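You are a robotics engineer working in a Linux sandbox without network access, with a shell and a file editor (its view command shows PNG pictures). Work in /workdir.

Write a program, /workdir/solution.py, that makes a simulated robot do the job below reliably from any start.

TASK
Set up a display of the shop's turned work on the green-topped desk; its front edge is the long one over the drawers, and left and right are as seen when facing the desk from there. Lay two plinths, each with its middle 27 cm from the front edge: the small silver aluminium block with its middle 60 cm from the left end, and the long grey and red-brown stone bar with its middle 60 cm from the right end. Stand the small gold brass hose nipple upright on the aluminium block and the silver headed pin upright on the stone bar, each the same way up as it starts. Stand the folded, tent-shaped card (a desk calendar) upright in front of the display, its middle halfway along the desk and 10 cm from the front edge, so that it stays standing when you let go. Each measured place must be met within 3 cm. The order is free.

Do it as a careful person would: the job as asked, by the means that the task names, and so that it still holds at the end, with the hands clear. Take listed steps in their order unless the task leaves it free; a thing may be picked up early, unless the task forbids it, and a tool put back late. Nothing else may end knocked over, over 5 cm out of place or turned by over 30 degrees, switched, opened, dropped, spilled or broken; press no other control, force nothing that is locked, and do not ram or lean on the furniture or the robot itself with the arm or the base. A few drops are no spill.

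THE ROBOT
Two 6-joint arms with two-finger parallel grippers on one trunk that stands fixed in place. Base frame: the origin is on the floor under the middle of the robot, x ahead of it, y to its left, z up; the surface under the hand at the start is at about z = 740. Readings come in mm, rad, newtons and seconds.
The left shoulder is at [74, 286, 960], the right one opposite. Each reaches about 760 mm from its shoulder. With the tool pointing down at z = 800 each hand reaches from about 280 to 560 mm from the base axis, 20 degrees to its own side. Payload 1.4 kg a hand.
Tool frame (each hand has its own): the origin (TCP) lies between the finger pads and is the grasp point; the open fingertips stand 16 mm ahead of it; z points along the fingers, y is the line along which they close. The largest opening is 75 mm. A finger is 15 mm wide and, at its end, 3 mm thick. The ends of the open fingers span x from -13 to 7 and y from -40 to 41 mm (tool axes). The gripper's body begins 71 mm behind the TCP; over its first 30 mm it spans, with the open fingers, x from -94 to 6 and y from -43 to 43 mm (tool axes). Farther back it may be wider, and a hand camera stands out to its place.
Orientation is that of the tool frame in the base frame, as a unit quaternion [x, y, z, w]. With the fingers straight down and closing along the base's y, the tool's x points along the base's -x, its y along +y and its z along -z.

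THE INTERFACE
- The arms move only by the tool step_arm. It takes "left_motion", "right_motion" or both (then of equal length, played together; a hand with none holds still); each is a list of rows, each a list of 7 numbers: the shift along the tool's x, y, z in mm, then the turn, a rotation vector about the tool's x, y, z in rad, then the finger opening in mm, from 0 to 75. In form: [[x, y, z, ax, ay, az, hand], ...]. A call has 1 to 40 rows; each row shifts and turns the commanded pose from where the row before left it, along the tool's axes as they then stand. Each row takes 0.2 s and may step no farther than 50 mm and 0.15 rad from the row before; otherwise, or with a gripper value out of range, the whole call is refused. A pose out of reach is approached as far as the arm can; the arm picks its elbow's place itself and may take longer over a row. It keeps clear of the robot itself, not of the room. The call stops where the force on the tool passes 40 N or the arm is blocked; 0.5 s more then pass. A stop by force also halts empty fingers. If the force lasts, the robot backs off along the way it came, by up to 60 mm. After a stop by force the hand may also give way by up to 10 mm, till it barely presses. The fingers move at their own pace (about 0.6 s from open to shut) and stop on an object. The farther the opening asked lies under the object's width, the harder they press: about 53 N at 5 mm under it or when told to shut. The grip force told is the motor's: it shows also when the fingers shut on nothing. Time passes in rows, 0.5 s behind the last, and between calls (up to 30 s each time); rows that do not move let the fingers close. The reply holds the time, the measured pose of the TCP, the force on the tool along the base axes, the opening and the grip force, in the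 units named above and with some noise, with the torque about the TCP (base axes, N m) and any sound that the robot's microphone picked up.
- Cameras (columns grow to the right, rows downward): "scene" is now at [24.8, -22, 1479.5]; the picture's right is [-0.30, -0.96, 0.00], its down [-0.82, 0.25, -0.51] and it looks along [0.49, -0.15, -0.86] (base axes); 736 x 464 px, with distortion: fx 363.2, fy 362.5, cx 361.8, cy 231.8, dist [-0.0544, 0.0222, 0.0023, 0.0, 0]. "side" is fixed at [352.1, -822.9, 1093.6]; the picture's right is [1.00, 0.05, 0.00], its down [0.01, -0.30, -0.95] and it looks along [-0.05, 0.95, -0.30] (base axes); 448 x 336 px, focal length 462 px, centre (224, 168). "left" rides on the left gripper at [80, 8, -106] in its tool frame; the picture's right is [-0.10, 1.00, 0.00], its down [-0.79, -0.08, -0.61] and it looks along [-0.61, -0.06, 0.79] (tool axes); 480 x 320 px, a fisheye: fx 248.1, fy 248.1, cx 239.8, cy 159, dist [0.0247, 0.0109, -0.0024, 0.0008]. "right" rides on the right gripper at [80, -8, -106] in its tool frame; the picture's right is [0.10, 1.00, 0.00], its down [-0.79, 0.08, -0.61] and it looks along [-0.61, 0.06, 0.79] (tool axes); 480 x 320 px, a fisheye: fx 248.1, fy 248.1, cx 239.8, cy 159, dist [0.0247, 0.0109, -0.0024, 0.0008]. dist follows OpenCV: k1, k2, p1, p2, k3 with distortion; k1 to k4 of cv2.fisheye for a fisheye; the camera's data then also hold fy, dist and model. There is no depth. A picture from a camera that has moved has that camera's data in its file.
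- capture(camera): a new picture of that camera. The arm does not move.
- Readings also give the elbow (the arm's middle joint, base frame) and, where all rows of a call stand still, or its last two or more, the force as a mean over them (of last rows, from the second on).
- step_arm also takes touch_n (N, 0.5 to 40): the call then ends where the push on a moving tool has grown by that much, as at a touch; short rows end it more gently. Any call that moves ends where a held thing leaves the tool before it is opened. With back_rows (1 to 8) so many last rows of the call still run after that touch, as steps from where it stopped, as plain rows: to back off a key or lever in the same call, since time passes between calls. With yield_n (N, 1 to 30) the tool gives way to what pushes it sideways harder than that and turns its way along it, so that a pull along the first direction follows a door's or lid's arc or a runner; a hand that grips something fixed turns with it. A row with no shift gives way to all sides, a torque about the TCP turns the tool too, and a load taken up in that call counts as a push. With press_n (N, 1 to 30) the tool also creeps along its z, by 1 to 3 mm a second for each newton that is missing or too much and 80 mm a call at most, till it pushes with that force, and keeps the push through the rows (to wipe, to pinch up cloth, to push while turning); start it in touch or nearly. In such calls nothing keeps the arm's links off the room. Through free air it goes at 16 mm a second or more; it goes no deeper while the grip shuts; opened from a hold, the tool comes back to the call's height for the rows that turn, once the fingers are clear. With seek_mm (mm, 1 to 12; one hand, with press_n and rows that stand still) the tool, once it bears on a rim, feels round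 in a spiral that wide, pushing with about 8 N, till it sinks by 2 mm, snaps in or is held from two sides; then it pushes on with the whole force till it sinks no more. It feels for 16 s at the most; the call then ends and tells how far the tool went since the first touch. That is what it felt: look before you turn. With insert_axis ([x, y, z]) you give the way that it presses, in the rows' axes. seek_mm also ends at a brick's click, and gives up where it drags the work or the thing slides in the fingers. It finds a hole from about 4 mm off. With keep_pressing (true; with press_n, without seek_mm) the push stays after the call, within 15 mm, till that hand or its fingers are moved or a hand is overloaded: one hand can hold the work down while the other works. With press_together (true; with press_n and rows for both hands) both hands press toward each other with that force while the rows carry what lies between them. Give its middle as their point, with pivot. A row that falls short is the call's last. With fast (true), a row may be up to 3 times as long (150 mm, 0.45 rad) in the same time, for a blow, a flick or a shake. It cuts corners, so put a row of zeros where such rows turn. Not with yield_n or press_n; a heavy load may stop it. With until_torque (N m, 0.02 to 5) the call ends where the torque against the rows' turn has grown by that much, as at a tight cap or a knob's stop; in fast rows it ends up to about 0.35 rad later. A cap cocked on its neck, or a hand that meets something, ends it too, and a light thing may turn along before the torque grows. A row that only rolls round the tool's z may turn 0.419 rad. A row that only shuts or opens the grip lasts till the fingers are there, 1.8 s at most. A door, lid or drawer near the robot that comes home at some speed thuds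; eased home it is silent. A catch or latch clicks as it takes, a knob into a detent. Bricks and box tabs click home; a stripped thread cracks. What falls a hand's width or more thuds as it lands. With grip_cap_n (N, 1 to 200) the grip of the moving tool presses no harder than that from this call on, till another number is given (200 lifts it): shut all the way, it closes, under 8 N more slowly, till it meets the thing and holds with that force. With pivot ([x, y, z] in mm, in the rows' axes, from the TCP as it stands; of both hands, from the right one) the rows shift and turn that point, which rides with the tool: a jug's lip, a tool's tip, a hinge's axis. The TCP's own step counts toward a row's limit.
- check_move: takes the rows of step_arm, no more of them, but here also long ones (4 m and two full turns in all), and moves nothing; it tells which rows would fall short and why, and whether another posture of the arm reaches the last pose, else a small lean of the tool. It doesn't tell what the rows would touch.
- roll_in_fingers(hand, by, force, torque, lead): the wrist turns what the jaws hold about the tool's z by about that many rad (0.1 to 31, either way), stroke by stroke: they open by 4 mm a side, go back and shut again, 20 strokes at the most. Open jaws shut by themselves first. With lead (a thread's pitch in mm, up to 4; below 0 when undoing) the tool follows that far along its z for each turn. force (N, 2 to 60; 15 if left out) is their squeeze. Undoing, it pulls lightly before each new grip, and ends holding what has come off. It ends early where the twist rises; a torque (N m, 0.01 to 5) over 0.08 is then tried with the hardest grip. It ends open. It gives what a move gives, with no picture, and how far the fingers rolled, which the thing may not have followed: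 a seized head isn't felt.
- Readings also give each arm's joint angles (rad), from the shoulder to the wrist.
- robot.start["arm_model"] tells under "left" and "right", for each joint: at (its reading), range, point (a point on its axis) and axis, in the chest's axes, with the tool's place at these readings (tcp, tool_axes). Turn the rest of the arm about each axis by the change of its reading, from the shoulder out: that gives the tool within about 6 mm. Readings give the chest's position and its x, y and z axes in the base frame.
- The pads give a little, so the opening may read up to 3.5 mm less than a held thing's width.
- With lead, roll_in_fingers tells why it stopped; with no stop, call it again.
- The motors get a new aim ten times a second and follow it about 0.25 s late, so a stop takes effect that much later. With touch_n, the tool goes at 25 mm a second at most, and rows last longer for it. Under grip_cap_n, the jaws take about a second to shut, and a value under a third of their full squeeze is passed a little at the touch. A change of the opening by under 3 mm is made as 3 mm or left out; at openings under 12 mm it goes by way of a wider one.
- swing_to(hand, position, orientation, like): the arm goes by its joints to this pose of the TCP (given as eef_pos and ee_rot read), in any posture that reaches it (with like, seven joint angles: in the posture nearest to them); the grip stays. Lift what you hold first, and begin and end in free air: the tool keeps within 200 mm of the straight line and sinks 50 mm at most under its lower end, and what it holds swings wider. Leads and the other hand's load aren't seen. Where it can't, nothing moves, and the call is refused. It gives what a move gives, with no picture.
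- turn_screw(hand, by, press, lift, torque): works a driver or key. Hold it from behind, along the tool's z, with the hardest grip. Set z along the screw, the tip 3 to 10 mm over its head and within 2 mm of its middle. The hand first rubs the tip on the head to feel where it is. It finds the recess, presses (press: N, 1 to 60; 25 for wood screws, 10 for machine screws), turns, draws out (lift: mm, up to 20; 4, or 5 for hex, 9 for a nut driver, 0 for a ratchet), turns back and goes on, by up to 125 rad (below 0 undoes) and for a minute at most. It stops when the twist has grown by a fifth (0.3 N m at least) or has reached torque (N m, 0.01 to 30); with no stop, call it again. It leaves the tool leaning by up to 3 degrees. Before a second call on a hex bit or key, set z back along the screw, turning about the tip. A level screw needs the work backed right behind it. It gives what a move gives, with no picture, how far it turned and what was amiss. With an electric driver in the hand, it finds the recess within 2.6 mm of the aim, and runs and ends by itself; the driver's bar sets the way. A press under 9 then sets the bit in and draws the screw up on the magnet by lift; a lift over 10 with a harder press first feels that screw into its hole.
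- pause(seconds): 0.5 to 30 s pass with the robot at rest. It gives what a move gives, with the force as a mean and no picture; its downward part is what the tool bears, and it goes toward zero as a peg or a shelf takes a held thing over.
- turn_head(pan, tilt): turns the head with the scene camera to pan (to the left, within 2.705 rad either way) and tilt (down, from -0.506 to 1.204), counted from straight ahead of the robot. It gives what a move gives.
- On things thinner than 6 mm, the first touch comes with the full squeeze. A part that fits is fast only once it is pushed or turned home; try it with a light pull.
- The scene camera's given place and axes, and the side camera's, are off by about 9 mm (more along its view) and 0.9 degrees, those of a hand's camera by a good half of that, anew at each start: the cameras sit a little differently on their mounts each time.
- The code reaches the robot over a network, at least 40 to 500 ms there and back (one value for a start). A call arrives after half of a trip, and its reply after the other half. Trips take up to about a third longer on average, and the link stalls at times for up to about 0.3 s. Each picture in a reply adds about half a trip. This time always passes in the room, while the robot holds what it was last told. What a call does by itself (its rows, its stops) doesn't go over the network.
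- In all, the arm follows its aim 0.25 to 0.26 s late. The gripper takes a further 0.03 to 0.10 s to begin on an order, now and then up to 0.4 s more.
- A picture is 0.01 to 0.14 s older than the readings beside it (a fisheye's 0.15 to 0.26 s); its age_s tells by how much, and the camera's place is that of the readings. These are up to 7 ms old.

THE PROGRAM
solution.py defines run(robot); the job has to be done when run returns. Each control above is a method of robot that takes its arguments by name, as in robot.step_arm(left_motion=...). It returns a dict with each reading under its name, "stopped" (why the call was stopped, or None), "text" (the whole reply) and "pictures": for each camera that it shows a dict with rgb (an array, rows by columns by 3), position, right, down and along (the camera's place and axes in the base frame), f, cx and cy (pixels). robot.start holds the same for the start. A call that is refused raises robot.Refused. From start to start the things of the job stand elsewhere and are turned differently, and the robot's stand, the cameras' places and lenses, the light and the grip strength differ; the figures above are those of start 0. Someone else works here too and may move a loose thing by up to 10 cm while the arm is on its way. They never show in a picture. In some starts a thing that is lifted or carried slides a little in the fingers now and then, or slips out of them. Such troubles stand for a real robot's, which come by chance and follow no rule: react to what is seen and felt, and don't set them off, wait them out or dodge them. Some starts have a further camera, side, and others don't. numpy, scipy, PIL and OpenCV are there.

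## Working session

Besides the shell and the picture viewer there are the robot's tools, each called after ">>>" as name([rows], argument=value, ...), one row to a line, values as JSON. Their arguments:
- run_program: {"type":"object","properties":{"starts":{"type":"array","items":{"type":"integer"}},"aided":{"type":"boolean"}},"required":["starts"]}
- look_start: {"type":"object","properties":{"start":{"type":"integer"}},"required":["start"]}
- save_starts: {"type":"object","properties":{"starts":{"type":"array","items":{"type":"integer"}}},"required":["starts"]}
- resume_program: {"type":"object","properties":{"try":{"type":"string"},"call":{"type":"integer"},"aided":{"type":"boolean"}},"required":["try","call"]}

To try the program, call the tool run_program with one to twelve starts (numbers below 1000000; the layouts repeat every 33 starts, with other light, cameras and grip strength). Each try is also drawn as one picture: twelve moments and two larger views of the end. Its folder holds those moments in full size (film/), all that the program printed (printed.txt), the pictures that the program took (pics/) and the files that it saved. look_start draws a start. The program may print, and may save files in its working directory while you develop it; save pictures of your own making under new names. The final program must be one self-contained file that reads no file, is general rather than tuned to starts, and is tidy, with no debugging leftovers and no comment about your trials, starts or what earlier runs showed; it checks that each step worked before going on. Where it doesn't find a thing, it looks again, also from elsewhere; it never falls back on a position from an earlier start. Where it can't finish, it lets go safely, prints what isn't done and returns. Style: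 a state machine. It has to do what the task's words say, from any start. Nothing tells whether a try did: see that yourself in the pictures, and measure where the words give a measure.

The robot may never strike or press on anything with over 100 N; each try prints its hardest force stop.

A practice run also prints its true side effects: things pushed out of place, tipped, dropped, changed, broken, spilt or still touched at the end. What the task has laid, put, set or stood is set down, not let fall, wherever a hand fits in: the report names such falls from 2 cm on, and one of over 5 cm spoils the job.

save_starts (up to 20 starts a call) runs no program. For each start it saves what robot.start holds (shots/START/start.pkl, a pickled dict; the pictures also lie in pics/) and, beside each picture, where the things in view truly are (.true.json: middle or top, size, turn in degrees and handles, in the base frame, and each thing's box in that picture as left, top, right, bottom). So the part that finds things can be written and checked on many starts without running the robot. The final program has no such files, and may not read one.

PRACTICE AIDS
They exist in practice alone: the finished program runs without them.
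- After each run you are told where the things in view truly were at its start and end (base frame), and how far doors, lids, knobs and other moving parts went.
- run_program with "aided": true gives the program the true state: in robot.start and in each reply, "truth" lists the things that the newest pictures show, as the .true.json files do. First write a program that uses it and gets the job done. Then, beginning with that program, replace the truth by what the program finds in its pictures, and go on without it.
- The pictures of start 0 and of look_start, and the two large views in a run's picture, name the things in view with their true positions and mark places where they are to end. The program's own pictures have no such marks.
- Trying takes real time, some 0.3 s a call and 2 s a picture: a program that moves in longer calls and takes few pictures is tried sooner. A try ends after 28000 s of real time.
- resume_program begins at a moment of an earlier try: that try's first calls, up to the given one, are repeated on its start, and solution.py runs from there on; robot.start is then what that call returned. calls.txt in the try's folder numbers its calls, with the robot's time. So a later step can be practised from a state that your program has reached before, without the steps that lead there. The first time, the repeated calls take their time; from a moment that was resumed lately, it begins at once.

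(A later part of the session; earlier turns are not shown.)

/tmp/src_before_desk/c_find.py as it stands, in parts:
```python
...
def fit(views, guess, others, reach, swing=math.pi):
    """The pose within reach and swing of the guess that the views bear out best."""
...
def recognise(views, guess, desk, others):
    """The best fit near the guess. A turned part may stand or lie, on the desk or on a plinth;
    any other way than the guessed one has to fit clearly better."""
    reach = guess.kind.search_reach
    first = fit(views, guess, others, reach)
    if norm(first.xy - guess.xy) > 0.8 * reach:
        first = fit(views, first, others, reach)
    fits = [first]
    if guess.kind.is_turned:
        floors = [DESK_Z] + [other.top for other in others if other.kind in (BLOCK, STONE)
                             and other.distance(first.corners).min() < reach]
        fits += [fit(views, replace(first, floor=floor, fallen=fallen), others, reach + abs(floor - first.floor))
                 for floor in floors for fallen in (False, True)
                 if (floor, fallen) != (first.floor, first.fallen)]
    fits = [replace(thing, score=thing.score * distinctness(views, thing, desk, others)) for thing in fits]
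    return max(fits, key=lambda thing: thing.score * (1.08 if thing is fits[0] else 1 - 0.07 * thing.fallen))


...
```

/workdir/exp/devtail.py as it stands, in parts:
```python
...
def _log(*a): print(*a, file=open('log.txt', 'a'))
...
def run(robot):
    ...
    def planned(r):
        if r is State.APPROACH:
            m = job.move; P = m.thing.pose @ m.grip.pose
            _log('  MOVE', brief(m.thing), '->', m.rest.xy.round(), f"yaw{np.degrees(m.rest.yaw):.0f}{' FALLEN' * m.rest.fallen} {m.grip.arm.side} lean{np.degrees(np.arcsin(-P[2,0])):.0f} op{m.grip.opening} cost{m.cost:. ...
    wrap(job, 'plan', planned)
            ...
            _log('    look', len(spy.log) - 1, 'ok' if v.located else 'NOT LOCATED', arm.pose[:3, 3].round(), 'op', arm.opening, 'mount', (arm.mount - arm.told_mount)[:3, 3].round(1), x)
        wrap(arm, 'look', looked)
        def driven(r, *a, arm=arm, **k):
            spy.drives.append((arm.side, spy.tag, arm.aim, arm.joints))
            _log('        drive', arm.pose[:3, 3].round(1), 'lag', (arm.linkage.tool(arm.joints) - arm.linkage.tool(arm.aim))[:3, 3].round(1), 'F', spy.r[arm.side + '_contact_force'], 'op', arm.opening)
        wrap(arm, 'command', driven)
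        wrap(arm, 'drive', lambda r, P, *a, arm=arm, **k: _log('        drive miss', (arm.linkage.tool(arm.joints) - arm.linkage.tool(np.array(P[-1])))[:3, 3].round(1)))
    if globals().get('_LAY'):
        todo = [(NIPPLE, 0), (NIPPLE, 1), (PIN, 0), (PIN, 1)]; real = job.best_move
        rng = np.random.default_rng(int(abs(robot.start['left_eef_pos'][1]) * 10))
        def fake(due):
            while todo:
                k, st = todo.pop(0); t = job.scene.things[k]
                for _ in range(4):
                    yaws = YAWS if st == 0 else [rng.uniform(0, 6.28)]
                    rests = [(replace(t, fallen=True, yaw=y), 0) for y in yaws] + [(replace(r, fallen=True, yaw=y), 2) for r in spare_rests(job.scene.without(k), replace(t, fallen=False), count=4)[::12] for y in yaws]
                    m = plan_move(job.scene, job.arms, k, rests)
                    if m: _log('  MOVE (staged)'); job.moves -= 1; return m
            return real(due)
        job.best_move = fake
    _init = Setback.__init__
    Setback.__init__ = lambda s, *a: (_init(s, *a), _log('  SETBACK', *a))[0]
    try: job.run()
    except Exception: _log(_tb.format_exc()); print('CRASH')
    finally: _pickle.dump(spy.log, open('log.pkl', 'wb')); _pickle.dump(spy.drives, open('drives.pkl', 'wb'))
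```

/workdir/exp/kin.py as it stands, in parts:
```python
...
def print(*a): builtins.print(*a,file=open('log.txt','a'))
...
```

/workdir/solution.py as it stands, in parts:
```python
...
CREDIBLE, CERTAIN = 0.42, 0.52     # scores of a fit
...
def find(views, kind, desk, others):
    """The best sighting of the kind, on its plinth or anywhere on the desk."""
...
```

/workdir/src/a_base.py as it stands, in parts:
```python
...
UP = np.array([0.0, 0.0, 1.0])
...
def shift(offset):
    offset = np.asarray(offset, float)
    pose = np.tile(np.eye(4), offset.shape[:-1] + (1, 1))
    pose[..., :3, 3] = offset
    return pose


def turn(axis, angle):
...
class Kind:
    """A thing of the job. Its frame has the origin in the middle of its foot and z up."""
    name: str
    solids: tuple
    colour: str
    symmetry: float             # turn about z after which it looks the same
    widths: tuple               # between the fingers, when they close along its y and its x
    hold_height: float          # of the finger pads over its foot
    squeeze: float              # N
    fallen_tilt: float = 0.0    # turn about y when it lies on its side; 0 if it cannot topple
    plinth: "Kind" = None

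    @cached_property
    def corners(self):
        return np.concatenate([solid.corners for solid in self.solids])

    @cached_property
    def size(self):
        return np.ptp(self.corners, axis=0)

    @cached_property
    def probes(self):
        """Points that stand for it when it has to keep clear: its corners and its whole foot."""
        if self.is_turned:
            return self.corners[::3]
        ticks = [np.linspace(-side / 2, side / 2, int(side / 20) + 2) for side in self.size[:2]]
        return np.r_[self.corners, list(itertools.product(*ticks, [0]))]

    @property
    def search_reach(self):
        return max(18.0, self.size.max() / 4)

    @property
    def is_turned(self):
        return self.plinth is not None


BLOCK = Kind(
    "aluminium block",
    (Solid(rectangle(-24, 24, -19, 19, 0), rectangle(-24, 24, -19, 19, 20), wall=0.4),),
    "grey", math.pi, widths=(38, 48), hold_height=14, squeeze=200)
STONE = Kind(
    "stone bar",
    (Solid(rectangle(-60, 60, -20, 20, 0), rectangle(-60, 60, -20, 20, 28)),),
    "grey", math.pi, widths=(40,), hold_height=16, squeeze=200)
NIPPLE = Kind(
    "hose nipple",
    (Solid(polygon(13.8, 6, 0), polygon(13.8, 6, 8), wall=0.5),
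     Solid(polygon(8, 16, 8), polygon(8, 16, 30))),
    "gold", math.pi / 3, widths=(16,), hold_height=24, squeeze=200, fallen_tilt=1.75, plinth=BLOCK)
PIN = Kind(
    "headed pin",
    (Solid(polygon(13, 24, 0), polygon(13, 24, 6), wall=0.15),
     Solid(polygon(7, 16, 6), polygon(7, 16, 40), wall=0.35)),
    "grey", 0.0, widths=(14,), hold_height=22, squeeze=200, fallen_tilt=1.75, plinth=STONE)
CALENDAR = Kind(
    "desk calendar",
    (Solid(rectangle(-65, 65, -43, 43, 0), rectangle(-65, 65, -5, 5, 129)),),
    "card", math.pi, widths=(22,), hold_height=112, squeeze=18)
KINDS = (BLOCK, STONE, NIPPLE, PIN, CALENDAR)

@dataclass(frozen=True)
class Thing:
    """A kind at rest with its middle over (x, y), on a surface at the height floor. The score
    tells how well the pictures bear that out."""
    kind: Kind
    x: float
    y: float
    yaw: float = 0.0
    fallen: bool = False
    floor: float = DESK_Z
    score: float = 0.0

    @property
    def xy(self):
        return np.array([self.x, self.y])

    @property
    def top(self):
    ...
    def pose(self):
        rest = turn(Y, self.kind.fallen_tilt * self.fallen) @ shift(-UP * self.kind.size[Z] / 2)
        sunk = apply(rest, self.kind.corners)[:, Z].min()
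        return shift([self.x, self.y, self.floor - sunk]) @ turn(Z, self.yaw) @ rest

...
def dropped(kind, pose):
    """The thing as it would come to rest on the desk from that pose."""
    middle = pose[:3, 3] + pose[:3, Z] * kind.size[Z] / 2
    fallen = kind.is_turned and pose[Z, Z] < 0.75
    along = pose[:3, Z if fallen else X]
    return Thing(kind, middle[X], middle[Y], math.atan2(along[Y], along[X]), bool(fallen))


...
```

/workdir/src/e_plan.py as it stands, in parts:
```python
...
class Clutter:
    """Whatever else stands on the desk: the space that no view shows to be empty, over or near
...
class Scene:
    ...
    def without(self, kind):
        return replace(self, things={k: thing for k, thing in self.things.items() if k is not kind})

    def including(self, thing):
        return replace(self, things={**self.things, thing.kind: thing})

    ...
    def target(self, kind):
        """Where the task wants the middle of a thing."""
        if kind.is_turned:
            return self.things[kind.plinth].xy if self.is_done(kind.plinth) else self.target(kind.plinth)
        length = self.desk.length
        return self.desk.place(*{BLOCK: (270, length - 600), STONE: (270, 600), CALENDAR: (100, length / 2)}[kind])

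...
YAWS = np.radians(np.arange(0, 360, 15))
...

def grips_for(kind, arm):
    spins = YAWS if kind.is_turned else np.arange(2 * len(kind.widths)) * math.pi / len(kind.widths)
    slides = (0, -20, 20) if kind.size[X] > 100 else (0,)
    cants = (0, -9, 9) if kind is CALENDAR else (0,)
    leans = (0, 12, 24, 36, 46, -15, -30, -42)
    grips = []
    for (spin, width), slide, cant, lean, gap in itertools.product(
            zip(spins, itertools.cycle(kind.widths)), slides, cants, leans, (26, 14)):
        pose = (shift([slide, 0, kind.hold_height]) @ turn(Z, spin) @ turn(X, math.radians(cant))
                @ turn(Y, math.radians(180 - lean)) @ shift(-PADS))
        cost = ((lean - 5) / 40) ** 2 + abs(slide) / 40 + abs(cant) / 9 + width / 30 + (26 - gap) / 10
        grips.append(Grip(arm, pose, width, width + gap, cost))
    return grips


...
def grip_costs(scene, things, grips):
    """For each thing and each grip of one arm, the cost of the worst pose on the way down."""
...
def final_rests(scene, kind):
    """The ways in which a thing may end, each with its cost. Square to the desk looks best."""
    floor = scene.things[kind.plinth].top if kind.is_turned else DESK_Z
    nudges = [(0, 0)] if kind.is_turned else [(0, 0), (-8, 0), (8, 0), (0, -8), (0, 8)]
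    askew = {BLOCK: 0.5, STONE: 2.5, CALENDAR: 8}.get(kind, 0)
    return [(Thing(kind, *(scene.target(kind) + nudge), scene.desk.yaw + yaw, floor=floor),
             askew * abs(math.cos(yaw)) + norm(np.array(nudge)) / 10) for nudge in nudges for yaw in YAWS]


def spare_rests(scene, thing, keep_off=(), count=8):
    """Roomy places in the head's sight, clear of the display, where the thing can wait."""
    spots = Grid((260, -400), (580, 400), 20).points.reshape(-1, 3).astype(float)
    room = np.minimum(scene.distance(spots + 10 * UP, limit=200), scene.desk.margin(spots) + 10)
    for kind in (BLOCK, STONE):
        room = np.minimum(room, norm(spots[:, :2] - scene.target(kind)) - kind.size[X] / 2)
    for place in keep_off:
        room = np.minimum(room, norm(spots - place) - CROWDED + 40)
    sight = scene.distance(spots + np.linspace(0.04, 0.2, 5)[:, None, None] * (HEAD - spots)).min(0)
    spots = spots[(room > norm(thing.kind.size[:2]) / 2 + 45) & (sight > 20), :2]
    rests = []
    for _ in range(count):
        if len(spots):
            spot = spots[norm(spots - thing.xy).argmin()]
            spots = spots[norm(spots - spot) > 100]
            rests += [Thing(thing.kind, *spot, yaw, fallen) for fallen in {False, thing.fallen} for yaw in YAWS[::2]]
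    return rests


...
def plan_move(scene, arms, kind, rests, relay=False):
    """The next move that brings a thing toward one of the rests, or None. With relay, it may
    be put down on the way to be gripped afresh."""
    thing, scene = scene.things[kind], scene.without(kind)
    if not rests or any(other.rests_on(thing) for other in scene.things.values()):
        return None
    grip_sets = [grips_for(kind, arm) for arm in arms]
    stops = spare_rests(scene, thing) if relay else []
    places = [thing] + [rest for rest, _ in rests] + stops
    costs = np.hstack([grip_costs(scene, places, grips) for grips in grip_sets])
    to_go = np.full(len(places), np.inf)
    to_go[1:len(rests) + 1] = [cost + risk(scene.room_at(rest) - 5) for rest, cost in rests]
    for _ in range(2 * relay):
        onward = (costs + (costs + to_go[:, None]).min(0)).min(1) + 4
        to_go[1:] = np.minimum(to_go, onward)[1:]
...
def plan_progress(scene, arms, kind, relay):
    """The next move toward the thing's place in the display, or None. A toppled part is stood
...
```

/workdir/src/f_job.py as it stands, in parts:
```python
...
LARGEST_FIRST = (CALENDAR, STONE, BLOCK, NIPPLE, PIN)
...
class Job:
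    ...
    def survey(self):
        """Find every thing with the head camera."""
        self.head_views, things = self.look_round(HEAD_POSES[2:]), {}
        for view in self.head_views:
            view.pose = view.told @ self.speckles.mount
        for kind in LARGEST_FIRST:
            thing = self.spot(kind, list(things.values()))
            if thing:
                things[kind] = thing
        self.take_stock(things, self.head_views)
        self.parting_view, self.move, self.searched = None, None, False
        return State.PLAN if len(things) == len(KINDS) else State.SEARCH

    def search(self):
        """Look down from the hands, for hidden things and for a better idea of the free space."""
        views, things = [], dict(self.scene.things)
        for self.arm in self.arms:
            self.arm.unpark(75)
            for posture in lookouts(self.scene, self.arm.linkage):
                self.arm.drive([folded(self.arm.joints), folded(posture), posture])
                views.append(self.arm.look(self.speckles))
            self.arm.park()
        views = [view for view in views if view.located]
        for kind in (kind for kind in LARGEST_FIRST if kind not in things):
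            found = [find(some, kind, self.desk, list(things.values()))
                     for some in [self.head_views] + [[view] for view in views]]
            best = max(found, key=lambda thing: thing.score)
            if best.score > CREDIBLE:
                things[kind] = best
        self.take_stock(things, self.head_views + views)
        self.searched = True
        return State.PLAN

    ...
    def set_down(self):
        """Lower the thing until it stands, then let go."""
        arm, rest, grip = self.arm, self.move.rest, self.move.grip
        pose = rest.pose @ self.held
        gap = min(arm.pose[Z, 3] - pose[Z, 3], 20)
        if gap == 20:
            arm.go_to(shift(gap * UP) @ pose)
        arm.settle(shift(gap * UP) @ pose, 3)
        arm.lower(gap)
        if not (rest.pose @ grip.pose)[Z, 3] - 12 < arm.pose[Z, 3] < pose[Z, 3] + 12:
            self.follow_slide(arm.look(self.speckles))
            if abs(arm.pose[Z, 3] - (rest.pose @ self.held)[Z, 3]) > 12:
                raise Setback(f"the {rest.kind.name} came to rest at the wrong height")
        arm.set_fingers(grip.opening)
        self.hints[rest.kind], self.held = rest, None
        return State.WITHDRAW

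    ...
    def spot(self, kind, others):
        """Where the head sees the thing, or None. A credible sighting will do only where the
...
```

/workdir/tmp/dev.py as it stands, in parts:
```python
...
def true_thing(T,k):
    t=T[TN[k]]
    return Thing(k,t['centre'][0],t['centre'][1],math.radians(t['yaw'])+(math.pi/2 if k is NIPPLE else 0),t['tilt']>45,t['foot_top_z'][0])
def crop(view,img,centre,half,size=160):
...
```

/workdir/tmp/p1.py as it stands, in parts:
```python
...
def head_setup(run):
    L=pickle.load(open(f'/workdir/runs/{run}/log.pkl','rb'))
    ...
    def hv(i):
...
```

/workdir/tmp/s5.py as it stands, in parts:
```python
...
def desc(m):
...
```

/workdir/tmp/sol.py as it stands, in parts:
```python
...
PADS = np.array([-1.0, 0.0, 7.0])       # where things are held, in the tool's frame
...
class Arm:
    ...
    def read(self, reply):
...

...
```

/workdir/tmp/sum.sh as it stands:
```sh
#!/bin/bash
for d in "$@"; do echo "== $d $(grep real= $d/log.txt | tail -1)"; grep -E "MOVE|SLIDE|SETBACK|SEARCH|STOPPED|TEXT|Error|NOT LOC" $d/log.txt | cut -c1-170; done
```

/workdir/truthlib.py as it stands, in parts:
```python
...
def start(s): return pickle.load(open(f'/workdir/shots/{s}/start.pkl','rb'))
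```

```bash
cd /workdir && cat > /tmp/ed.py <<'E'
def ed(p,*pairs):
    p='/workdir/'+p; s=open(p).read()
    for a,b in zip(pairs[::2],pairs[1::2]):
        assert s.count(a)==1,(s.count(a),a)
        s=s.replace(a,b)
    open(p,'w').write(s)
E
cp /tmp/ed.py tmp/ed.py; cd tmp; python - <<'E'
from ed import ed
ed('src/a_base.py',
'''    fallen_tilt: float = 0.0    # turn about y when it lies on its side; 0 if it cannot topple
''','',
'fallen_tilt=1.75, plinth=BLOCK','plinth=BLOCK','fallen_tilt=1.75, plinth=STONE','plinth=STONE',
'''    fallen: bool = False
''','''    tilt: float = 0.0
''',
'''@dataclass(frozen=True)
class Thing:''','''# Tilts of a turned part: toppled, and on the rim of its foot, from where it rights itself.
LYING, LEANING = 1.75, 0.4


@dataclass(frozen=True)
class Thing:''',
'''    @property
    def top(self):''','''    @property
    def fallen(self):
        return self.tilt == LYING

    @property
    def top(self):''',
'rest = turn(Y, self.kind.fallen_tilt * self.fallen) @ shift(-UP * self.kind.size[Z] / 2)',
'rest = turn(Y, self.tilt) @ shift(-UP * self.kind.size[Z] / 2 * self.fallen)',
'bool(fallen))','LYING * fallen)')
ed('src/c_find.py',
'''        fits += [fit(views, replace(first, floor=floor, fallen=fallen), others, reach + abs(floor - first.floor))
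                 for floor in floors for fallen in (False, True)
                 if (floor, fallen) != (first.floor, first.fallen)]''',
'''        ways = [replace(first, floor=floor, tilt=tilt) for floor in floors for tilt in (0, LYING)]
        fits += [fit(views, way, others, reach + abs(way.floor - first.floor))
                 for way in ways if way != first]''')
ed('src/e_plan.py',
'''def grips_for(kind, arm):
''','''def grips_for(thing, arm):
    kind = thing.kind
''',
'''    leans = (0, 12, 24, 36, 46, -15, -30, -42)
''','''    leans = (0, 12, 24, 36, 46, -15, -30, -42)
    if thing.fallen:
        leans += (67, 72, 85, 100, 120, -56, -62, -80, -100, -120)
''',
'grips_for(kind, arm) for arm','grips_for(thing, arm) for arm',
'''    return [(Thing(kind, *(scene.target(kind) + nudge), scene.desk.yaw + yaw, floor=floor),
''','''    tilt = LEANING * scene.things[kind].fallen
    return [(Thing(kind, *(scene.target(kind) + nudge), scene.desk.yaw + yaw, tilt, floor),
''',
'''    rests = []
    for _ in range(count):''','''    rests, tilts = [], (LYING, LEANING) if thing.fallen else (0,)
    for _ in range(count):''',
'[Thing(thing.kind, *spot, yaw, fallen) for fallen in {False, thing.fallen} for yaw in YAWS[::2]]',
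'[Thing(thing.kind, *spot, yaw, tilt) for tilt in tilts for yaw in YAWS[::2]]')
ed('src/f_job.py',
'self.hints[rest.kind], self.held = rest, None','self.hints[rest.kind], self.held = replace(rest, tilt=LYING * rest.fallen), None')
E
cat > s6.py <<'E'
from s5 import *
L,sp,desk,hv=head_setup('011_start11')
vs=[hv(4),hv(5)]; th={k:true_thing(L[4]['T'],k) for k in KINDS}
cl=Clutter(vs,desk,th.values())
for kind in (PIN,NIPPLE):
    base={BLOCK:Thing(BLOCK,575,100,1.57),STONE:Thing(STONE,575,-100,1.57),CALENDAR:th[CALENDAR]}
    for yaw in np.radians([0,45,90,135,180,225,270,315]):
        t=Thing(kind,450,-100,yaw,LYING); sc=Scene(desk,cl,base,[])
        out=[]
        for arm in arms:
            g=grips_for(t,arm); c=grip_costs(sc,[t],g)[0]; j=c.argmin(); P=t.pose@g[j].pose
            out.append((int(np.isfinite(c).sum()),round(float(c[j]),1)))
        t0=time.time(); m=plan_progress(sc.including(t),arms,kind,False); m2=None if m else plan_progress(sc.including(t),arms,kind,True)
        print(round(math.degrees(yaw)),out,desc(m),'|',desc(m2),m2 and m2.rest.tilt,round(time.time()-t0))
E
sed -i "s/t\['tilt'\]>45,/LYING*(t['tilt']>45),/" dev.py; python s6.py
```

```text
0 [(0, inf), (2, 3.1)] None | right lean-0 head-0 op40 -> [ 380. -280.] cost13.3 1.75 3
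45 [(0, inf), (2, 3.1)] None | right lean-0 head45 op40 -> [ 380. -280.] cost13.3 1.75 3
90 [(0, inf), (10, 2.3)] right lean-15 head90 op40 -> [ 575 -100] cost4.8 | None None 1
135 [(0, inf), (12, 1.7)] right lean-33 head135 op40 -> [ 575 -100] cost3.7 | None None 1
180 [(0, inf), (2, 3.7)] None | right lean0 head-0 op40 -> [360. -20.] cost14.8 1.75 3
225 [(0, inf), (2, 3.7)] None | right lean0 head45 op40 -> [360. -20.] cost14.6 1.75 3
270 [(0, inf), (12, 1.7)] right lean-33 head-90 op40 -> [ 575 -100] cost3.7 | None None 1
315 [(0, inf), (8, 3.1)] right lean-15 head-45 op40 -> [ 575 -100] cost6.0 | None None 1
0 [(0, inf), (0, inf)] None | None None 3
45 [(0, inf), (0, inf)] None | None None 3
90 [(0, inf), (2, 5.4)] None | right lean-20 head-90 op42 -> [ 380. -280.] cost17.8 1.75 3
135 [(0, inf), (6, 1.7)] right lean-33 head135 op42 -> [575 100] cost3.6 | None None 0
180 [(0, inf), (0, inf)] None | None None 3
225 [(0, inf), (0, inf)] None | None None 3
270 [(0, inf), (6, 1.7)] right lean-33 head-90 op42 -> [575 100] cost3.7 | None None 0
315 [(0, inf), (2, 5.3)] None | right lean-20 head135 op42 -> [ 360. -180.] cost17.8 1.75 3
```

```bash
cd /workdir/tmp; python - <<'E'
from ed import ed
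ed('src/e_plan.py',
'''        leans += (67, 72, 85, 100, 120, -56, -62, -80, -100, -120)
''','''        leans += (67, 72, 85, 100, 120, -56, -62, -80, -100, -120)
    pads = PADS + 4 * UP * thing.fallen     # what lies low is taken with the very tips
''','@ shift(-PADS))','@ shift(-pads))')
E
python s6.py
```

```text
0 [(2, 6.7), (7, 3.1)] right lean-15 head1 op28 -> [ 575 -100] cost8.7 | None None 1
45 [(6, 3.0), (7, 3.1)] left lean-15 head44 op28 -> [ 575 -100] cost6.1 | None None 1
90 [(6, 1.5), (19, 1.8)] right lean-28 head85 op40 -> [ 575 -100] cost3.6 | None None 1
135 [(6, 1.4), (31, 1.7)] right lean44 head-45 op40 -> [ 575 -100] cost3.4 | None None 1
180 [(6, 1.5), (10, 1.5)] right lean44 head-0 op40 -> [ 575 -100] cost3.4 | None None 1
225 [(6, 1.8), (10, 1.4)] right lean44 head45 op40 -> [ 575 -100] cost3.4 | None None 1
270 [(2, 6.2), (28, 1.6)] right lean44 head90 op40 -> [ 575 -100] cost3.4 | None None 1
315 [(2, 4.4), (21, 2.8)] right lean-15 head-45 op40 -> [ 575 -100] cost5.2 | None None 1
0 [(0, inf), (4, 3.1)] None | right lean-0 head-0 op42 -> [ 380. -280.] cost13.2 1.75 3
45 [(1, 6.9), (4, 3.1)] left lean-28 head40 op30 -> [575 100] cost9.3 | None None 0
90 [(6, 1.6), (11, 2.3)] left lean44 head-90 op42 -> [575 100] cost3.3 | None None 0
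135 [(6, 1.4), (22, 1.7)] left lean44 head-45 op42 -> [575 100] cost3.4 | None None 0
180 [(6, 1.6), (8, 1.5)] left lean44 head-0 op42 -> [575 100] cost3.8 | None None 0
225 [(1, 2.8), (8, 1.5)] left lean-28 head-130 op30 -> [575 100] cost5.6 | None None 0
270 [(0, inf), (20, 1.7)] right lean-33 head-90 op42 -> [575 100] cost3.6 | None None 0
315 [(2, 4.5), (13, 3.2)] right lean-15 head-45 op42 -> [575 100] cost6.2 | None None 0
```

```bash
cd /workdir/tmp; python - <<'E'
from ed import ed
ed('src/e_plan.py','(67, 72, 85, 100, 120, -56, -62, -80, -100, -120)','(67, 72, 85, 100, -56, -62, -80, -100)')
ed('src/f_job.py',
'''        views, things = [], dict(self.scene.things)
''','''        views, things = [], {}
''',
'''        for kind in (kind for kind in LARGEST_FIRST if kind not in things):
            found = [find(some, kind, self.desk, list(things.values()))
                     for some in [self.head_views] + [[view] for view in views]]
            best = max(found, key=lambda thing: thing.score)
            if best.score > CREDIBLE:
                things[kind] = best
''','''        for kind in LARGEST_FIRST:
            others = list(things.values())
            thing = self.spot(kind, others) or max(
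                (find(some, kind, self.desk, others) for some in [self.head_views, *zip(views)]),
                key=lambda found: found.score)
            if thing.score > CREDIBLE:
                things[kind] = thing
''')
s=open('/workdir/exp/devtail.py').read()
a=s.index("        todo = [(NIPPLE"); b=s.index("        job.best_move = fake")
s=s[:a]+'''        todo = [NIPPLE, PIN]; real = job.best_move
        rng = np.random.default_rng(int(abs(robot.start['left_eef_pos'][1]) * 10))
        def fake(due):
            while todo:
                k = todo.pop(0); t = job.scene.things[k]
                spots = [t] + spare_rests(job.scene.without(k), t, count=4)[::12]
                for y in rng.uniform(0, 6.28, 10):
                    m = plan_move(job.scene, job.arms, k, [(replace(r, tilt=1.15, yaw=y), 2 * (r is not t)) for r in spots])
                    if m and m.cost < 9: _log('  MOVE (staged)'); job.moves -= 1; return m
            return real(due)
'''+s[b:]
s=s.replace("""{' FALLEN' * m.rest.fallen}""",""" tilt{m.rest.tilt}""")
open('/workdir/exp/devtail.py','w').write(s)
E
cat > s7.py <<'E'
from s5 import *
L,sp,desk,hv=head_setup('011_start11')
vs=[hv(4),hv(5)]; th={k:true_thing(L[4]['T'],k) for k in KINDS}
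sc=Scene(desk,Clutter(vs,desk,th.values()),th,[])
for k in (NIPPLE,PIN):
    t=th[k]; spots = [t] + spare_rests(sc.without(k), t, count=4)[::12]
    print([desc(plan_move(sc, arms, k, [(replace(r, tilt=1.15, yaw=y), 2 * (r is not t)) for r in spots]))[-8:] for y in range(6)])
for k in KINDS: print(k.name,desc(plan_progress(sc,arms,k,False)))
E
python s7.py; cd ..; ./build.sh dev; echo "_LAY = True" >> solution.py
```

```text
['None', ' cost2.6', ' cost1.5', ' cost1.2', ' cost2.8', ' cost1.3']
['None', ' cost4.0', ' cost3.0', ' cost2.8', ' cost2.7', ' cost1.9']
aluminium block left lean24 head-25 op64 -> [575.  99.] cost1.8
stone bar right lean36 head90 op66 -> [ 575. -100.] cost2.3
hose nipple None
headed pin None
desk calendar left lean0 head-90 op48 -> [405.  -8.] cost10.2
1712 solution.py
```

>>> run_program(starts=[45,46,51,53], aided=true)

```text
start 45: the program ran to its end; ended at 327 s after 208 calls; force stops 0; side effects: none; picture: runs/012_start45/film.png
truly, at the start (base frame, mm): aluminium block middle [287.0, 31.0, 750.0], turned 57.0 degrees; order desk top top [530.0, 0.0, 740.0], turned -90.0 degrees; oil stone middle [276.0, -216.0, 754.0], turned 90.0 degrees; hose nipple middle [268.0, -77.0, 755.0], turned 40.0 degrees; headed pin middle [446.0, -260.0, 760.0], turned -51.0 degrees; desk calendar middle [344.0, 276.0, 805.0], turned 90.0 degrees; order desk second drawer middle [381.0, -225.0, 623.0], slid to 0.0 (shut 0.0, open 335.0); pencil middle [703.0, -144.0, 829.0], turned -29.0 degrees; pen middle [706.0, -175.0, 815.0], turned 29.0 degrees; order desk first drawer middle [381.0, 225.0, 623.0], slid to 0.0 (shut 0.0, open 335.0); pen middle [729.0, -188.0, 815.0], turned 91.0 degrees; marker pen middle [733.0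, -143.0, 811.0], turned 17.0 degrees; handset middle [677.0, -416.0, 806.0], turned -103.0 degrees; pen pot middle [731.0, -160.0, 789.0], turned -90.0 degrees; pencil middle [758.0, -175.0, 829.0], turned 150.0 degrees; mug middle [360.0, -572.0, 787.0], turned -50.0 degrees
truly, at the end (base frame, mm): aluminium block middle [474.0, 101.0, 750.0], turned 91.0 degrees; order desk top top [530.0, 0.0, 740.0], turned -90.0 degrees; oil stone middle [469.0, -99.0, 754.0], turned 90.0 degrees; hose nipple middle [470.0, 105.0, 775.0], turned 30.0 degrees; headed pin middle [470.0, -99.0, 788.0], turned -30.0 degrees; desk calendar middle [303.0, 0.0, 805.0], turned 91.0 degrees; hole punch lever middle [350.0, 498.0, 798.0], turned to -0.0 degrees (shut 0.0, open 16.0); mug middle [360.0, -572.0, 787.0], turned -50.0 degrees; hole punch middle [360.0, 500.0, 759.0], turned -78.0 degrees
truly, parts that move: order desk second drawer slides from 0 (shut) to 335 (open) mm: 0 at the start, 0 to 0 on the way, 0 at the end; order desk first drawer slides from 0 (shut) to 335 (open) mm: 0 at the start, 0 to 0 on the way, 0 at the end; hole punch lever turns from 0 (shut) to 16 (open) degrees: -0 at the start, -0 to -0 on the way, -0 at the end; desk phone zero key slides from 0 (shut) to 2 (open) mm: -0 at the start, -0 to -0 on the way, -0 at the end; desk phone nine key slides from 0 (shut) to 2 (open) mm: -0 at the start, -0 to -0 on the way, -0 at the end
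APPROACH: the fingers did not get round the hose nipple
GRASP: the fingers are 0 mm apart on the headed pin
The display is set up.

start 46: the program ran to its end; ended at 667 s after 311 calls; force stops 0; side effects: nipple tipped; picture: runs/012_start46/film.png
truly, at the start (base frame, mm): aluminium block middle [349.0, 95.0, 750.0], turned -34.0 degrees; order desk top top [580.0, 50.0, 740.0], turned -90.0 degrees; oil stone middle [332.0, -94.0, 754.0], turned 90.0 degrees; hose nipple middle [511.0, 73.0, 755.0], turned 161.0 degrees; headed pin middle [605.0, -266.0, 760.0], turned 113.0 degrees; desk calendar middle [340.0, 266.0, 805.0], turned 90.0 degrees; order desk first drawer middle [431.0, 275.0, 623.0], slid to 0.0 (shut 0.0, open 335.0); order desk second drawer middle [431.0, -175.0, 623.0], slid to 0.0 (shut 0.0, open 335.0); ring binder middle [730.0, 314.0, 899.0], turned -90.0 degrees; hole punch lever middle [400.0, 548.0, 798.0], turned to -0.0 degrees (shut 0.0, open 16.0); hole punch middle [410.0, 550.0, 759.0], turned -78.0 degrees; ring binder middle [730.0, 394.0, 899.0], turned -90.0 degrees; ring binder middle [730.0, 473.0, 899.0], turned -90.0 degrees; mug middle [410.0, -516.0, 787.0], turned -50.0 degrees; pencil middle [753.0, -94.0, 829.0], turned -29.0 degrees
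truly, at the end (base frame, mm): aluminium block middle [523.0, 147.0, 750.0], turned -90.0 degrees; order desk top top [580.0, 50.0, 740.0], turned -90.0 degrees; oil stone middle [521.0, -49.0, 754.0], turned 90.0 degrees; hose nipple middle [522.0, 57.0, 751.0], turned 3.0 degrees; headed pin middle [518.0, -55.0, 788.0], turned 122.0 degrees; desk calendar middle [353.0, 46.0, 805.0], turned 90.0 degrees; mug middle [410.0, -516.0, 787.0], turned -50.0 degrees; hole punch lever middle [400.0, 548.0, 798.0], turned to -0.0 degrees (shut 0.0, open 16.0); hole punch middle [410.0, 550.0, 759.0], turned -78.0 degrees
truly, parts that move: order desk first drawer slides from 0 (shut) to 335 (open) mm: 0 at the start, 0 to 0 on the way, 0 at the end; order desk second drawer slides from 0 (shut) to 335 (open) mm: 0 at the start, 0 to 0 on the way, 0 at the end; hole punch lever turns from 0 (shut) to 16 (open) degrees: -0 at the start, -0 to -0 on the way, -0 at the end; desk phone zero key slides from 0 (shut) to 2 (open) mm: -0 at the start, -0 to -0 on the way, -0 at the end; desk phone nine key slides from 0 (shut) to 2 (open) mm: -0 at the start, -0 to -0 on the way, -0 at the end
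CARRY: the left arm stopped: stopped in row 12 (left hand): the held thing left the tool; the commanded pose is now the measured one
Not seen in its place: hose nipple

start 51: the program ran to its end; ended at 680 s after 306 calls; force stops 0; side effects: none; picture: runs/012_start51/film.png
truly, at the start (base frame, mm): aluminium block middle [377.0, 34.0, 750.0], turned -99.0 degrees; order desk top top [580.0, 0.0, 740.0], turned -90.0 degrees; oil stone middle [385.0, -77.0, 754.0], turned 90.0 degrees; hose nipple middle [422.0, 94.0, 755.0], turned 0.0 degrees; headed pin middle [586.0, -210.0, 760.0], turned -78.0 degrees; desk calendar middle [346.0, 309.0, 805.0], turned 90.0 degrees; order desk first drawer middle [431.0, 225.0, 623.0], slid to 0.0 (shut 0.0, open 335.0); order desk second drawer middle [431.0, -225.0, 623.0], slid to 0.0 (shut 0.0, open 335.0); hole punch lever middle [400.0, 498.0, 798.0], turned to -0.0 degrees (shut 0.0, open 16.0); ring binder middle [730.0, 264.0, 899.0], turned -90.0 degrees; hole punch middle [410.0, 500.0, 759.0], turned -78.0 degrees; ring binder middle [730.0, 344.0, 899.0], turned -90.0 degrees; mug middle [443.0, -500.0, 787.0], turned -50.0 degrees
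truly, at the end (base frame, mm): aluminium block middle [522.0, 99.0, 750.0], turned -91.0 degrees; order desk top top [580.0, 0.0, 740.0], turned -90.0 degrees; oil stone middle [523.0, -99.0, 754.0], turned 90.0 degrees; hose nipple middle [520.0, 100.0, 775.0], turned 31.0 degrees; headed pin middle [525.0, -99.0, 788.0], turned -69.0 degrees; desk calendar middle [354.0, -3.0, 805.0], turned 91.0 degrees; hole punch lever middle [400.0, 498.0, 798.0], turned to -0.0 degrees (shut 0.0, open 16.0); mug middle [443.0, -500.0, 787.0], turned -50.0 degrees; hole punch middle [410.0, 500.0, 759.0], turned -78.0 degrees
truly, parts that move: order desk first drawer slides from 0 (shut) to 335 (open) mm: 0 at the start, 0 to 0 on the way, 0 at the end; order desk second drawer slides from 0 (shut) to 335 (open) mm: 0 at the start, 0 to 0 on the way, 0 at the end; hole punch lever turns from 0 (shut) to 16 (open) degrees: -0 at the start, -0 to -0 on the way, -0 at the end; desk phone zero key slides from 0 (shut) to 2 (open) mm: -0 at the start, -0 to -0 on the way, -0 at the end; desk phone nine key slides from 0 (shut) to 2 (open) mm: -0 at the start, -0 to -0 on the way, -0 at the end
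APPROACH: the fingers did not get round the hose nipple
The display is set up.

start 53: the program ran to its end; ended at 334 s after 193 calls; force stops 0; side effects: none; picture: runs/012_start53/film.png
truly, at the start (base frame, mm): aluminium block middle [349.0, -52.0, 750.0], turned -157.0 degrees; order desk top top [580.0, 0.0, 740.0], turned -90.0 degrees; oil stone middle [325.0, -201.0, 754.0], turned 90.0 degrees; hose nipple middle [396.0, 22.0, 755.0], turned -35.0 degrees; headed pin middle [431.0, -239.0, 760.0], turned -166.0 degrees; desk calendar middle [296.0, 248.0, 805.0], turned 90.0 degrees; order desk second drawer middle [431.0, -225.0, 623.0], slid to 0.0 (shut 0.0, open 335.0); mug middle [410.0, -567.0, 787.0], turned -50.0 degrees; pencil middle [753.0, -144.0, 829.0], turned -29.0 degrees; pen middle [756.0, -175.0, 815.0], turned 29.0 degrees; order desk first drawer middle [431.0, 225.0, 623.0], slid to 0.0 (shut 0.0, open 335.0); pen middle [779.0, -188.0, 815.0], turned 91.0 degrees
truly, at the end (base frame, mm): aluminium block middle [526.0, 98.0, 750.0], turned -90.0 degrees; order desk top top [580.0, 0.0, 740.0], turned -90.0 degrees; oil stone middle [520.0, -100.0, 754.0], turned 90.0 degrees; hose nipple middle [578.0, 93.0, 755.0], turned -45.0 degrees; headed pin middle [517.0, -94.0, 788.0], turned -52.0 degrees; desk calendar middle [296.0, 248.0, 805.0], turned 90.0 degrees; hole punch lever middle [400.0, 498.0, 798.0], turned to -0.0 degrees (shut 0.0, open 16.0); mug middle [410.0, -567.0, 787.0], turned -50.0 degrees; hole punch middle [410.0, 500.0, 759.0], turned -78.0 degrees
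truly, parts that move: order desk second drawer slides from 0 (shut) to 335 (open) mm: 0 at the start, 0 to 0 on the way, 0 at the end; order desk first drawer slides from 0 (shut) to 335 (open) mm: 0 at the start, 0 to 0 on the way, 0 at the end; hole punch lever turns from 0 (shut) to 16 (open) degrees: -0 at the start, -0 to -0 on the way, -0 at the end; desk phone zero key slides from 0 (shut) to 2 (open) mm: -0 at the start, -0 to -0 on the way, -0 at the end; desk phone nine key slides from 0 (shut) to 2 (open) mm: -0 at the start, -0 to -0 on the way, -0 at the end
CARRY: the aluminium block is not where it was
CRASH
```

```bash
cd /workdir && tmp/sum.sh runs/012_*; tail -32 runs/012_start53/log.txt | cut -c1-250
```

```text
== runs/012_start45 PLAN t=327 real=897
  MOVE (staged)
  MOVE nipple [269. -77.] yaw-11 s0.90 err[0.7 0.4] -> [ 360. -160.] yaw37 tilt1.15 left lean36 op30 cost4.7
  SETBACK the fingers did not get round the hose nipple
  MOVE (staged)
  MOVE pin [ 447. -259.] yaw0 s0.59 err[1.4 1.4] -> [ 447. -259.] yaw107 tilt1.15 right lean36 op40 cost1.6
  SETBACK the fingers are 0 mm apart on the headed pin
  MOVE block [289.  31.] yaw57 s0.89 err[1.7 0.3] -> [476. 100.] yaw90 tilt0.0 left lean0 op64 cost1.5
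  MOVE bar [ 276. -215.] yaw91 s0.80 err[0.  0.7] -> [476. -99.] yaw90 tilt0.0 right lean0 op66 cost1.5
  MOVE nipple [ 286. -111.] yaw23 s0.92 err[1.  0.3] -> [475. 101.] yaw15 tilt0.0 left lean0 op42 cost1.0
  MOVE pin [ 474. -253.] yaw0 s0.63 err[-0.5  0.9] -> [469. -98.] yaw15 tilt0.0 right lean0 op40 cost1.3
  MOVE calendar [346. 277.] yaw-90 s0.69 err[2.4 1.4] -> [306.   0.] yaw270 tilt0.0 left lean0 op48 cost0.9
== runs/012_start46 PLAN t=667 real=1488
  MOVE (staged)
  MOVE nipple [511.  73.] yaw11 s0.86 err[0.3 0.3] -> [511.  73.] yaw291 tilt1.15 right lean36 op42 cost1.6
  MOVE (staged)
  MOVE pin [ 604. -269.] yaw0 s0.55 err[-1.  -2.7] -> [ 604. -269.] yaw88 tilt1.15 right lean46 op40 cost2.0
  MOVE block [349.  94.] yaw-38 s0.75 err[-0.4 -1. ] -> [525. 148.] yaw270 tilt0.0 left lean0 op64 cost1.5
  MOVE bar [331. -93.] yaw-90 s0.77 err[-0.7  0.6] -> [525. -50.] yaw270 tilt0.0 right lean24 op66 cost1.7
  MOVE calendar [342. 266.] yaw90 s0.75 err[1.7 0.1] -> [355.  49.] yaw90 tilt0.0 left lean0 op48 cost0.9
      STOPPED stopped in row 12 (left hand): the held thing left the tool; the commanded pose is now the measured one
  SETBACK the left arm stopped: stopped in row 12 (left hand): the held thing left the tool; the commanded pose is now the measured one
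  MOVE calendar [349. 165.] yaw90 s0.77 err[0.6 0.3] -> [355.  49.] yaw90 tilt0.0 left lean0 op48 cost0.9
SEARCH t=341 real=872
  MOVE pin [ 606. -240.] yaw57 FALLEN s0.61 err[ 0.2 -0.4] -> [ 360. -240.] yaw30 tilt1.75 right lean-1 op28 cost17.8
  MOVE pin [ 355. -241.] yaw30 FALLEN s0.66 err[-0.7 -0.7] -> [520. -50.] yaw30 tilt0.4 right lean-33 op40 cost2.9
SEARCH t=561 real=1314
== runs/012_start51 PLAN t=680 real=1812
  MOVE (staged)
  MOVE nipple [423.  94.] yaw23 s0.98 err[0.7 0. ] -> [460.  20.] yaw103 tilt1.15 left lean-15 op42 cost3.4
  MOVE (staged)
  MOVE pin [ 584. -210.] yaw0 s0.61 err[-2.  0.] -> [ 440. -340.] yaw57 tilt1.15 right lean36 op40 cost3.3
    SLIDE 19.5
  MOVE block [377.  33.] yaw81 s0.79 err[-0.3 -0.7] -> [525.  99.] yaw90 tilt0.0 left lean12 op64 cost1.4
  MOVE bar [384. -76.] yaw-91 s0.76 err[-1.  1.] -> [525. -99.] yaw270 tilt0.0 right lean12 op66 cost1.5
    SLIDE 4.5
  MOVE nipple [458.  35.] yaw106 FALLEN s0.81 err[0.  0.4] -> [522.  99.] yaw60 tilt0.4 left lean44 op42 cost3.3
    SLIDE 3.0
  MOVE pin [ 454. -311.] yaw49 FALLEN s0.66 err[ 0.  -1.4] -> [ 522. -100.] yaw30 tilt0.4 right lean-28 op40 cost3.5
    SLIDE 12.0
SEARCH t=333 real=982
  MOVE calendar [347. 309.] yaw-90 s0.68 err[1.1 0.4] -> [355.  -0.] yaw270 tilt0.0 left lean0 op48 cost0.9
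SEARCH t=511 real=1375
  MOVE nipple [527.  78.] yaw34 s0.84 err[  6.7 -22. ] -> [380. 160.] yaw30 tilt0 left lean12 op42 cost0.6
  SETBACK the fingers did not get round the hose nipple
== runs/012_start53 SURVEY t=331 real=865
  MOVE (staged)
  MOVE nipple [397.  23.] yaw-7 s0.95 err[0.7 0.7] -> [397.  23.] yaw29 tilt1.15 left lean36 op42 cost1.3
  MOVE (staged)
  MOVE pin [ 429. -240.] yaw0 s0.58 err[-1.7 -1. ] -> [ 429. -240.] yaw206 tilt1.15 right lean-15 op28 cost2.9
  MOVE block [349. -52.] yaw24 s0.71 err[-0.3  0. ] -> [525.  99.] yaw90 tilt0.0 left lean0 op64 cost1.7
  MOVE bar [ 323. -200.] yaw91 s0.83 err[-1.7  1. ] -> [525. -99.] yaw90 tilt0.0 right lean12 op66 cost1.5
  MOVE pin [ 389. -222.] yaw226 FALLEN s0.64 err[ 0.1 -0.5] -> [520. -99.] yaw300 tilt0.4 right lean44 op40 cost3.3
  MOVE nipple [420.  33.] yaw33 FALLEN s0.86 err[0.  0.7] -> [525.  97.] yaw345 tilt0.4 left lean-15 op42 cost4.7
    SLIDE 1.5
  SETBACK the aluminium block is not where it was
TypeError: can't multiply sequence by non-int of type 'numpy.bool'
        drive [572.6  96.1 771.6] lag [ 2.1 -3.5 19.4] F [-9.3, 2.7, 12.8] op 16.3
        drive miss [ 4.4 -2.  17.4]
        drive [573.6  95.4 773.3] lag [-0.9 -0.5 -1.2] F [1.4, -0.4, -0.5] op 16.3
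      TRUE hose nipple [578.0, 93.0, 755.0] yaw -45.0 tilt 0 [740.0, 770.0]
        drive [573.1  95.2 772.2] lag [-1.3 -0.7 -2.3] F [0.0, -1.2, -0.8] op 42.2
WITHDRAW t=322 real=848
        drive [540.8 102.9 836.1] lag [ 1.9 -1.  -3.2] F [5.9, -1.7, -3.1] op 42.2
        drive miss [ 2.4 -2.2  3.9]
    look 57 ok [542. 103. 838.] op 42.2 mount [2.8 1.2 3.5] 
        drive [ 58.  524.9 981.8] lag [-0.2 -1.4 -0.2] F [0.1, 0.5, 0.1] op 42.2
        drive miss [-0.8 -0.7  4.5]
SURVEY t=331 real=865
Traceback (most recent call last):
  File "solution.py", line 1710, in run
    try: job.run()
         ~~~~~~~^^
  File "solution.py", line 1394, in run
    state = getattr(self, state.name.lower())()
  File "solution.py", line 1661, in g
    if after: after(r, *a, **k)
              ~~~~~^^^^^^^^^^^^
  File "solution.py", line 1677, in <lambda>
    for n in ('survey', 'search'): wrap(job, n, lambda r: _log('  STOCK', ' | '.join(brief(job.scene.things.get(k)) for k in KINDS)))
                                                                          ~~~~~~~~~~^^^^^^^^^^^^^^^^^^^^^^^^^^^^^^^^^^^^^^^^^^^^^^^
  File "solution.py", line 1677, in <genexpr>
    for n in ('survey', 'search'): wrap(job, n, lambda r: _log('  STOCK', ' | '.join(brief(job.scene.things.get(k)) for k in KINDS)))
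                                                                                     ~~~~~^^^^^^^^^^^^^^^^^^^^^^^^^
  File "solution.py", line 1667, in brief
    return f"{t.kind.name.split()[-1]} {t.xy.round()} yaw{np.degrees(t.yaw):.0f}{' FALLEN' * t.fallen}{' up' * int(t.floor > DESK_Z)} s{t.score:.2f}" + (f" err{(t.xy - c[:2]).round(1)}" if c else '')
                                                                                 ~~~~~~~~~~^~~~~~~~~~
TypeError: can't multiply sequence by non-int of type 'numpy.bool'
```

```bash
cd /workdir && sed -i "s/' FALLEN' \* t.fallen/' FALLEN' * int(t.fallen)/" exp/devtail.py; grep -v "drive miss" runs/012_start45/log.txt | sed -n 8,62p | cut -c1-150; grep STOCK runs/012_start46/log.txt | cut -d'|' -f3 | tr '\n' ';'; echo; grep STOCK runs/012_start51/log.txt | cut -d'|' -f1,3 | tail -8
```

```text
  MOVE nipple [269. -77.] yaw-11 s0.90 err[0.7 0.4] -> [ 360. -160.] yaw37 tilt1.15 left lean36 op30 cost4.7
APPROACH t=20 real=61
        drive [256.6 -51.7 937.1] lag [-1.1  0.   3.8] F [1.0, 0.0, 2.0] op 30.4
    look 6 ok [250. -30. 934.] op 30.4 mount [0. 0. 0.] 
        drive [260.6 -50.6 834.5] lag [ 2.1 -1.2  5. ] F [1.5, -2.2, 0.9] op 30.4
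    look 7 ok [259. -49. 832.] op 30.4 mount [0. 0. 0.] 
    fit 1 nipple [269. -78.] yaw-11 s0.80 err[ 1.4 -1. ]
    fit 3 nipple [269. -77.] yaw-11 s0.86 err[ 0.7 -0.3]
      TRUE hose nipple [285.0, -110.0, 755.0] yaw 41.0 tilt 0 [740.0, 770.0]
        drive [277.8 -92.6 794.6] lag [ 10.7 -18.3  30.1] F [-1.7, 5.0, 9.8] op 30.4
    look 8 ok [280. -88. 792.] op 30.4 mount [0. 0. 0.] 
    fit 1 nipple [280. -90.] yaw-11 s0.39 err[-4.9 20.9]
    fit 3 nipple [269. -77.] yaw-11 s0.59 err[-16.3  33.7]
        drive [279.1 -88.4 791.6] lag [ 14.6 -20.4  33.4] F [-2.5, 6.2, 9.3] op 30.4
        drive [279.1 -88.4 791.6] lag [ 14.6 -20.4  33.4] F [-0.7, 5.3, 9.0] op 30.4
        drive [279.1 -88.4 791.6] lag [ 14.6 -20.4  33.4] F [-1.9, 4.6, 9.4] op 30.4
  SETBACK the fingers did not get round the hose nipple
RECOVER t=42 real=109
WITHDRAW t=42 real=109
        drive [269.9 -65.6 856.4] lag [ 0.  -1.7 -2.5] F [0.0, -1.3, -2.3] op 30.4
    look 9 ok [268. -70. 857.] op 30.4 mount [0. 0. 0.] 
        drive [ 50.3 510.6 984.1] lag [-0.5  3.2  1.1] F [0.4, 3.4, 1.7] op 30.4
SURVEY t=50 real=129
  STOCK block [289.  31.] yaw55 s0.88 err[1.7 0.3] | bar [ 276. -215.] yaw90 s0.79 err[0.  0.7] | nipple [ 286. -111.] yaw38 s0.87 err[1.  0.3] | pin 
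PLAN t=53 real=139
  MOVE (staged)
  MOVE pin [ 447. -259.] yaw0 s0.59 err[1.4 1.4] -> [ 447. -259.] yaw107 tilt1.15 right lean36 op40 cost1.6
APPROACH t=53 real=139
        drive [ 424.5 -264.6  938.9] lag [ 2.8 -1.1  3.8] F [0.1, 0.6, 1.9] op 40.0
    look 12 ok [ 423. -265.  944.] op 40.0 mount [ 5.1 -0.8 -1.4] 
        drive [ 423.4 -267.3  834. ] lag [ 3.7 -1.   4. ] F [0.8, 1.5, 3.0] op 40.0
    look 13 ok [ 423. -266.  833.] op 40.0 mount [ 6.1 -0.2 -1.5] 
    fit 1 pin [ 448. -260.] yaw0 s0.69 err[2.1 0.1]
    fit 3 pin [ 447. -261.] yaw0 s0.63 err[ 0.7 -0.6]
        drive [ 439.9 -262.7  766.6] lag [-4.7 -1.6 -0.2] F [-3.2, -0.4, 3.1] op 40.0
    look 14 ok [ 440. -264.  766.] op 40.0 mount [ 6.4 -0.3 -1.1] 
    fit 1 pin [ 450. -259.] yaw0 s0.63 err[4.  0.7]
    fit 3 pin [ 448. -260.] yaw0 s0.64 err[2.1 0.1]
        drive [ 446.6 -261.3  768.7] lag [ 0.7 -0.9  2. ] F [0.8, -1.3, 3.1] op 40.0
        drive [ 441.2 -261.6  765.7] lag [ 3.1 -1.1  2.5] F [3.1, 0.4, 0.6] op 40.0
        drive [ 441.5 -260.6  766.4] lag [-3.4 -1.2 -1.2] F [2.0, -1.1, -1.5] op 40.0
GRASP t=69 real=175
        drive [ 439.5 -261.5  764.8] lag [-2.4 -1.  -1.9] F [-1.5, 0.1, -0.3] op 40.0
      TRUE headed pin [474.0, -254.0, 760.0] yaw -43.0 tilt 0 [740.0, 780.0]
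        drive [ 440.3 -261.2  765.7] lag [-1.5 -0.7 -1. ] F [2.1, 0.5, -0.6] op 0.0
  SETBACK the fingers are 0 mm apart on the headed pin
RECOVER t=71 real=180
WITHDRAW t=71 real=180
        drive [ 419.6 -268.4  833.5] lag [-1.  -0.6 -2. ] F [0.9, 1.9, -2.9] op 0.0
        drive [ 419.4 -268.7  832.8] lag [-0.  -0.5 -0.5] F [2.3, 0.5, 1.7] op 0.0
        drive [ 419.4 -268.7  832.8] lag [-0.  -0.5 -0.5] F [1.5, 0.5, 0.9] op 40.0
    look 15 ok [ 420. -267.  834.] op 40.0 mount [ 6.5 -0.3 -1.2] 
        drive [  56.2 -519.5  980.7] lag [ 0.2  2.7 -0.2] F [2.0, 0.1, 0.1] op 40.0
SURVEY t=81 real=199
  STOCK block [289.  31.] yaw57 s0.89 err[1.7 0.3] | bar [ 276. -215.] yaw90 s0.82 err[0.  1.4] | nipple [ 287. -111.] yaw34 s0.91 err[ 1.7 -0.4] | pi
 nipple [511.  73.] yaw11 s0.86 err[0.3 0.3] ; nipple [523.  55.] yaw287 FALLEN s0.82 err[ 0.6 -2.4] ; nipple [523.  55.] yaw287 FALLEN s0.73 err[ 0.6 -2.4] ; nipple [523.  55.] yaw286 FALLEN s0.75 err[ 1.2 -2.4] ; nipple [524.  55.] yaw290 FALLEN s0.81 err[ 1.9 -1.7] ; nipple [523.  57.] yaw294 FALLEN s0.82 err[ 1.2 -0.3] ; nipple [523.  55.] yaw287 FALLEN s0.80 err[ 1.2 -2.3] ; nipple [523.  55.] yaw287 FALLEN s0.80 err[ 1.2 -2.3] ; nipple [523.  55.] yaw287 FALLEN s0.82 err[ 1.2 -2.3] ; nipple [525.  55.] yaw287 FALLEN s0.81 err[ 2.6 -1.6] ; nipple [525.  55.] yaw287 FALLEN s0.81 err[ 2.6 -1.6] ;
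  STOCK block [522. 100.] yaw90 s0.75 err[0.  0.1] | nipple [457.  35.] yaw106 FALLEN s0.80 err[-0.7  0.4] 
  STOCK block [522.  99.] yaw90 s0.76 err[ 0.  -0.6] | nipple [458.  35.] yaw106 FALLEN s0.81 err[0.  0.4] 
  STOCK block [521.  99.] yaw91 s0.52 err[-0.7 -0.8] | nipple [520. 100.] yaw72 up s0.82 err[0.  0.1] 
  STOCK None | None 
  STOCK block [523. 101.] yaw91 s0.77 err[0.7 1.3] | nipple [520.  99.] yaw72 up s0.90 err[ 0.  -0.6] 
  STOCK None | None 
  STOCK block [ 761. -137.] yaw71 s0.81 err[ 238.8 -237.4] | nipple [527.  78.] yaw34 s0.84 err[  6.7 -22. ] 
  STOCK block [521.  99.] yaw-91 s0.54 err[-0.7  0.4] | nipple [521. 100.] yaw-57 up s0.82 err[ 1.2 -0.5] 
```

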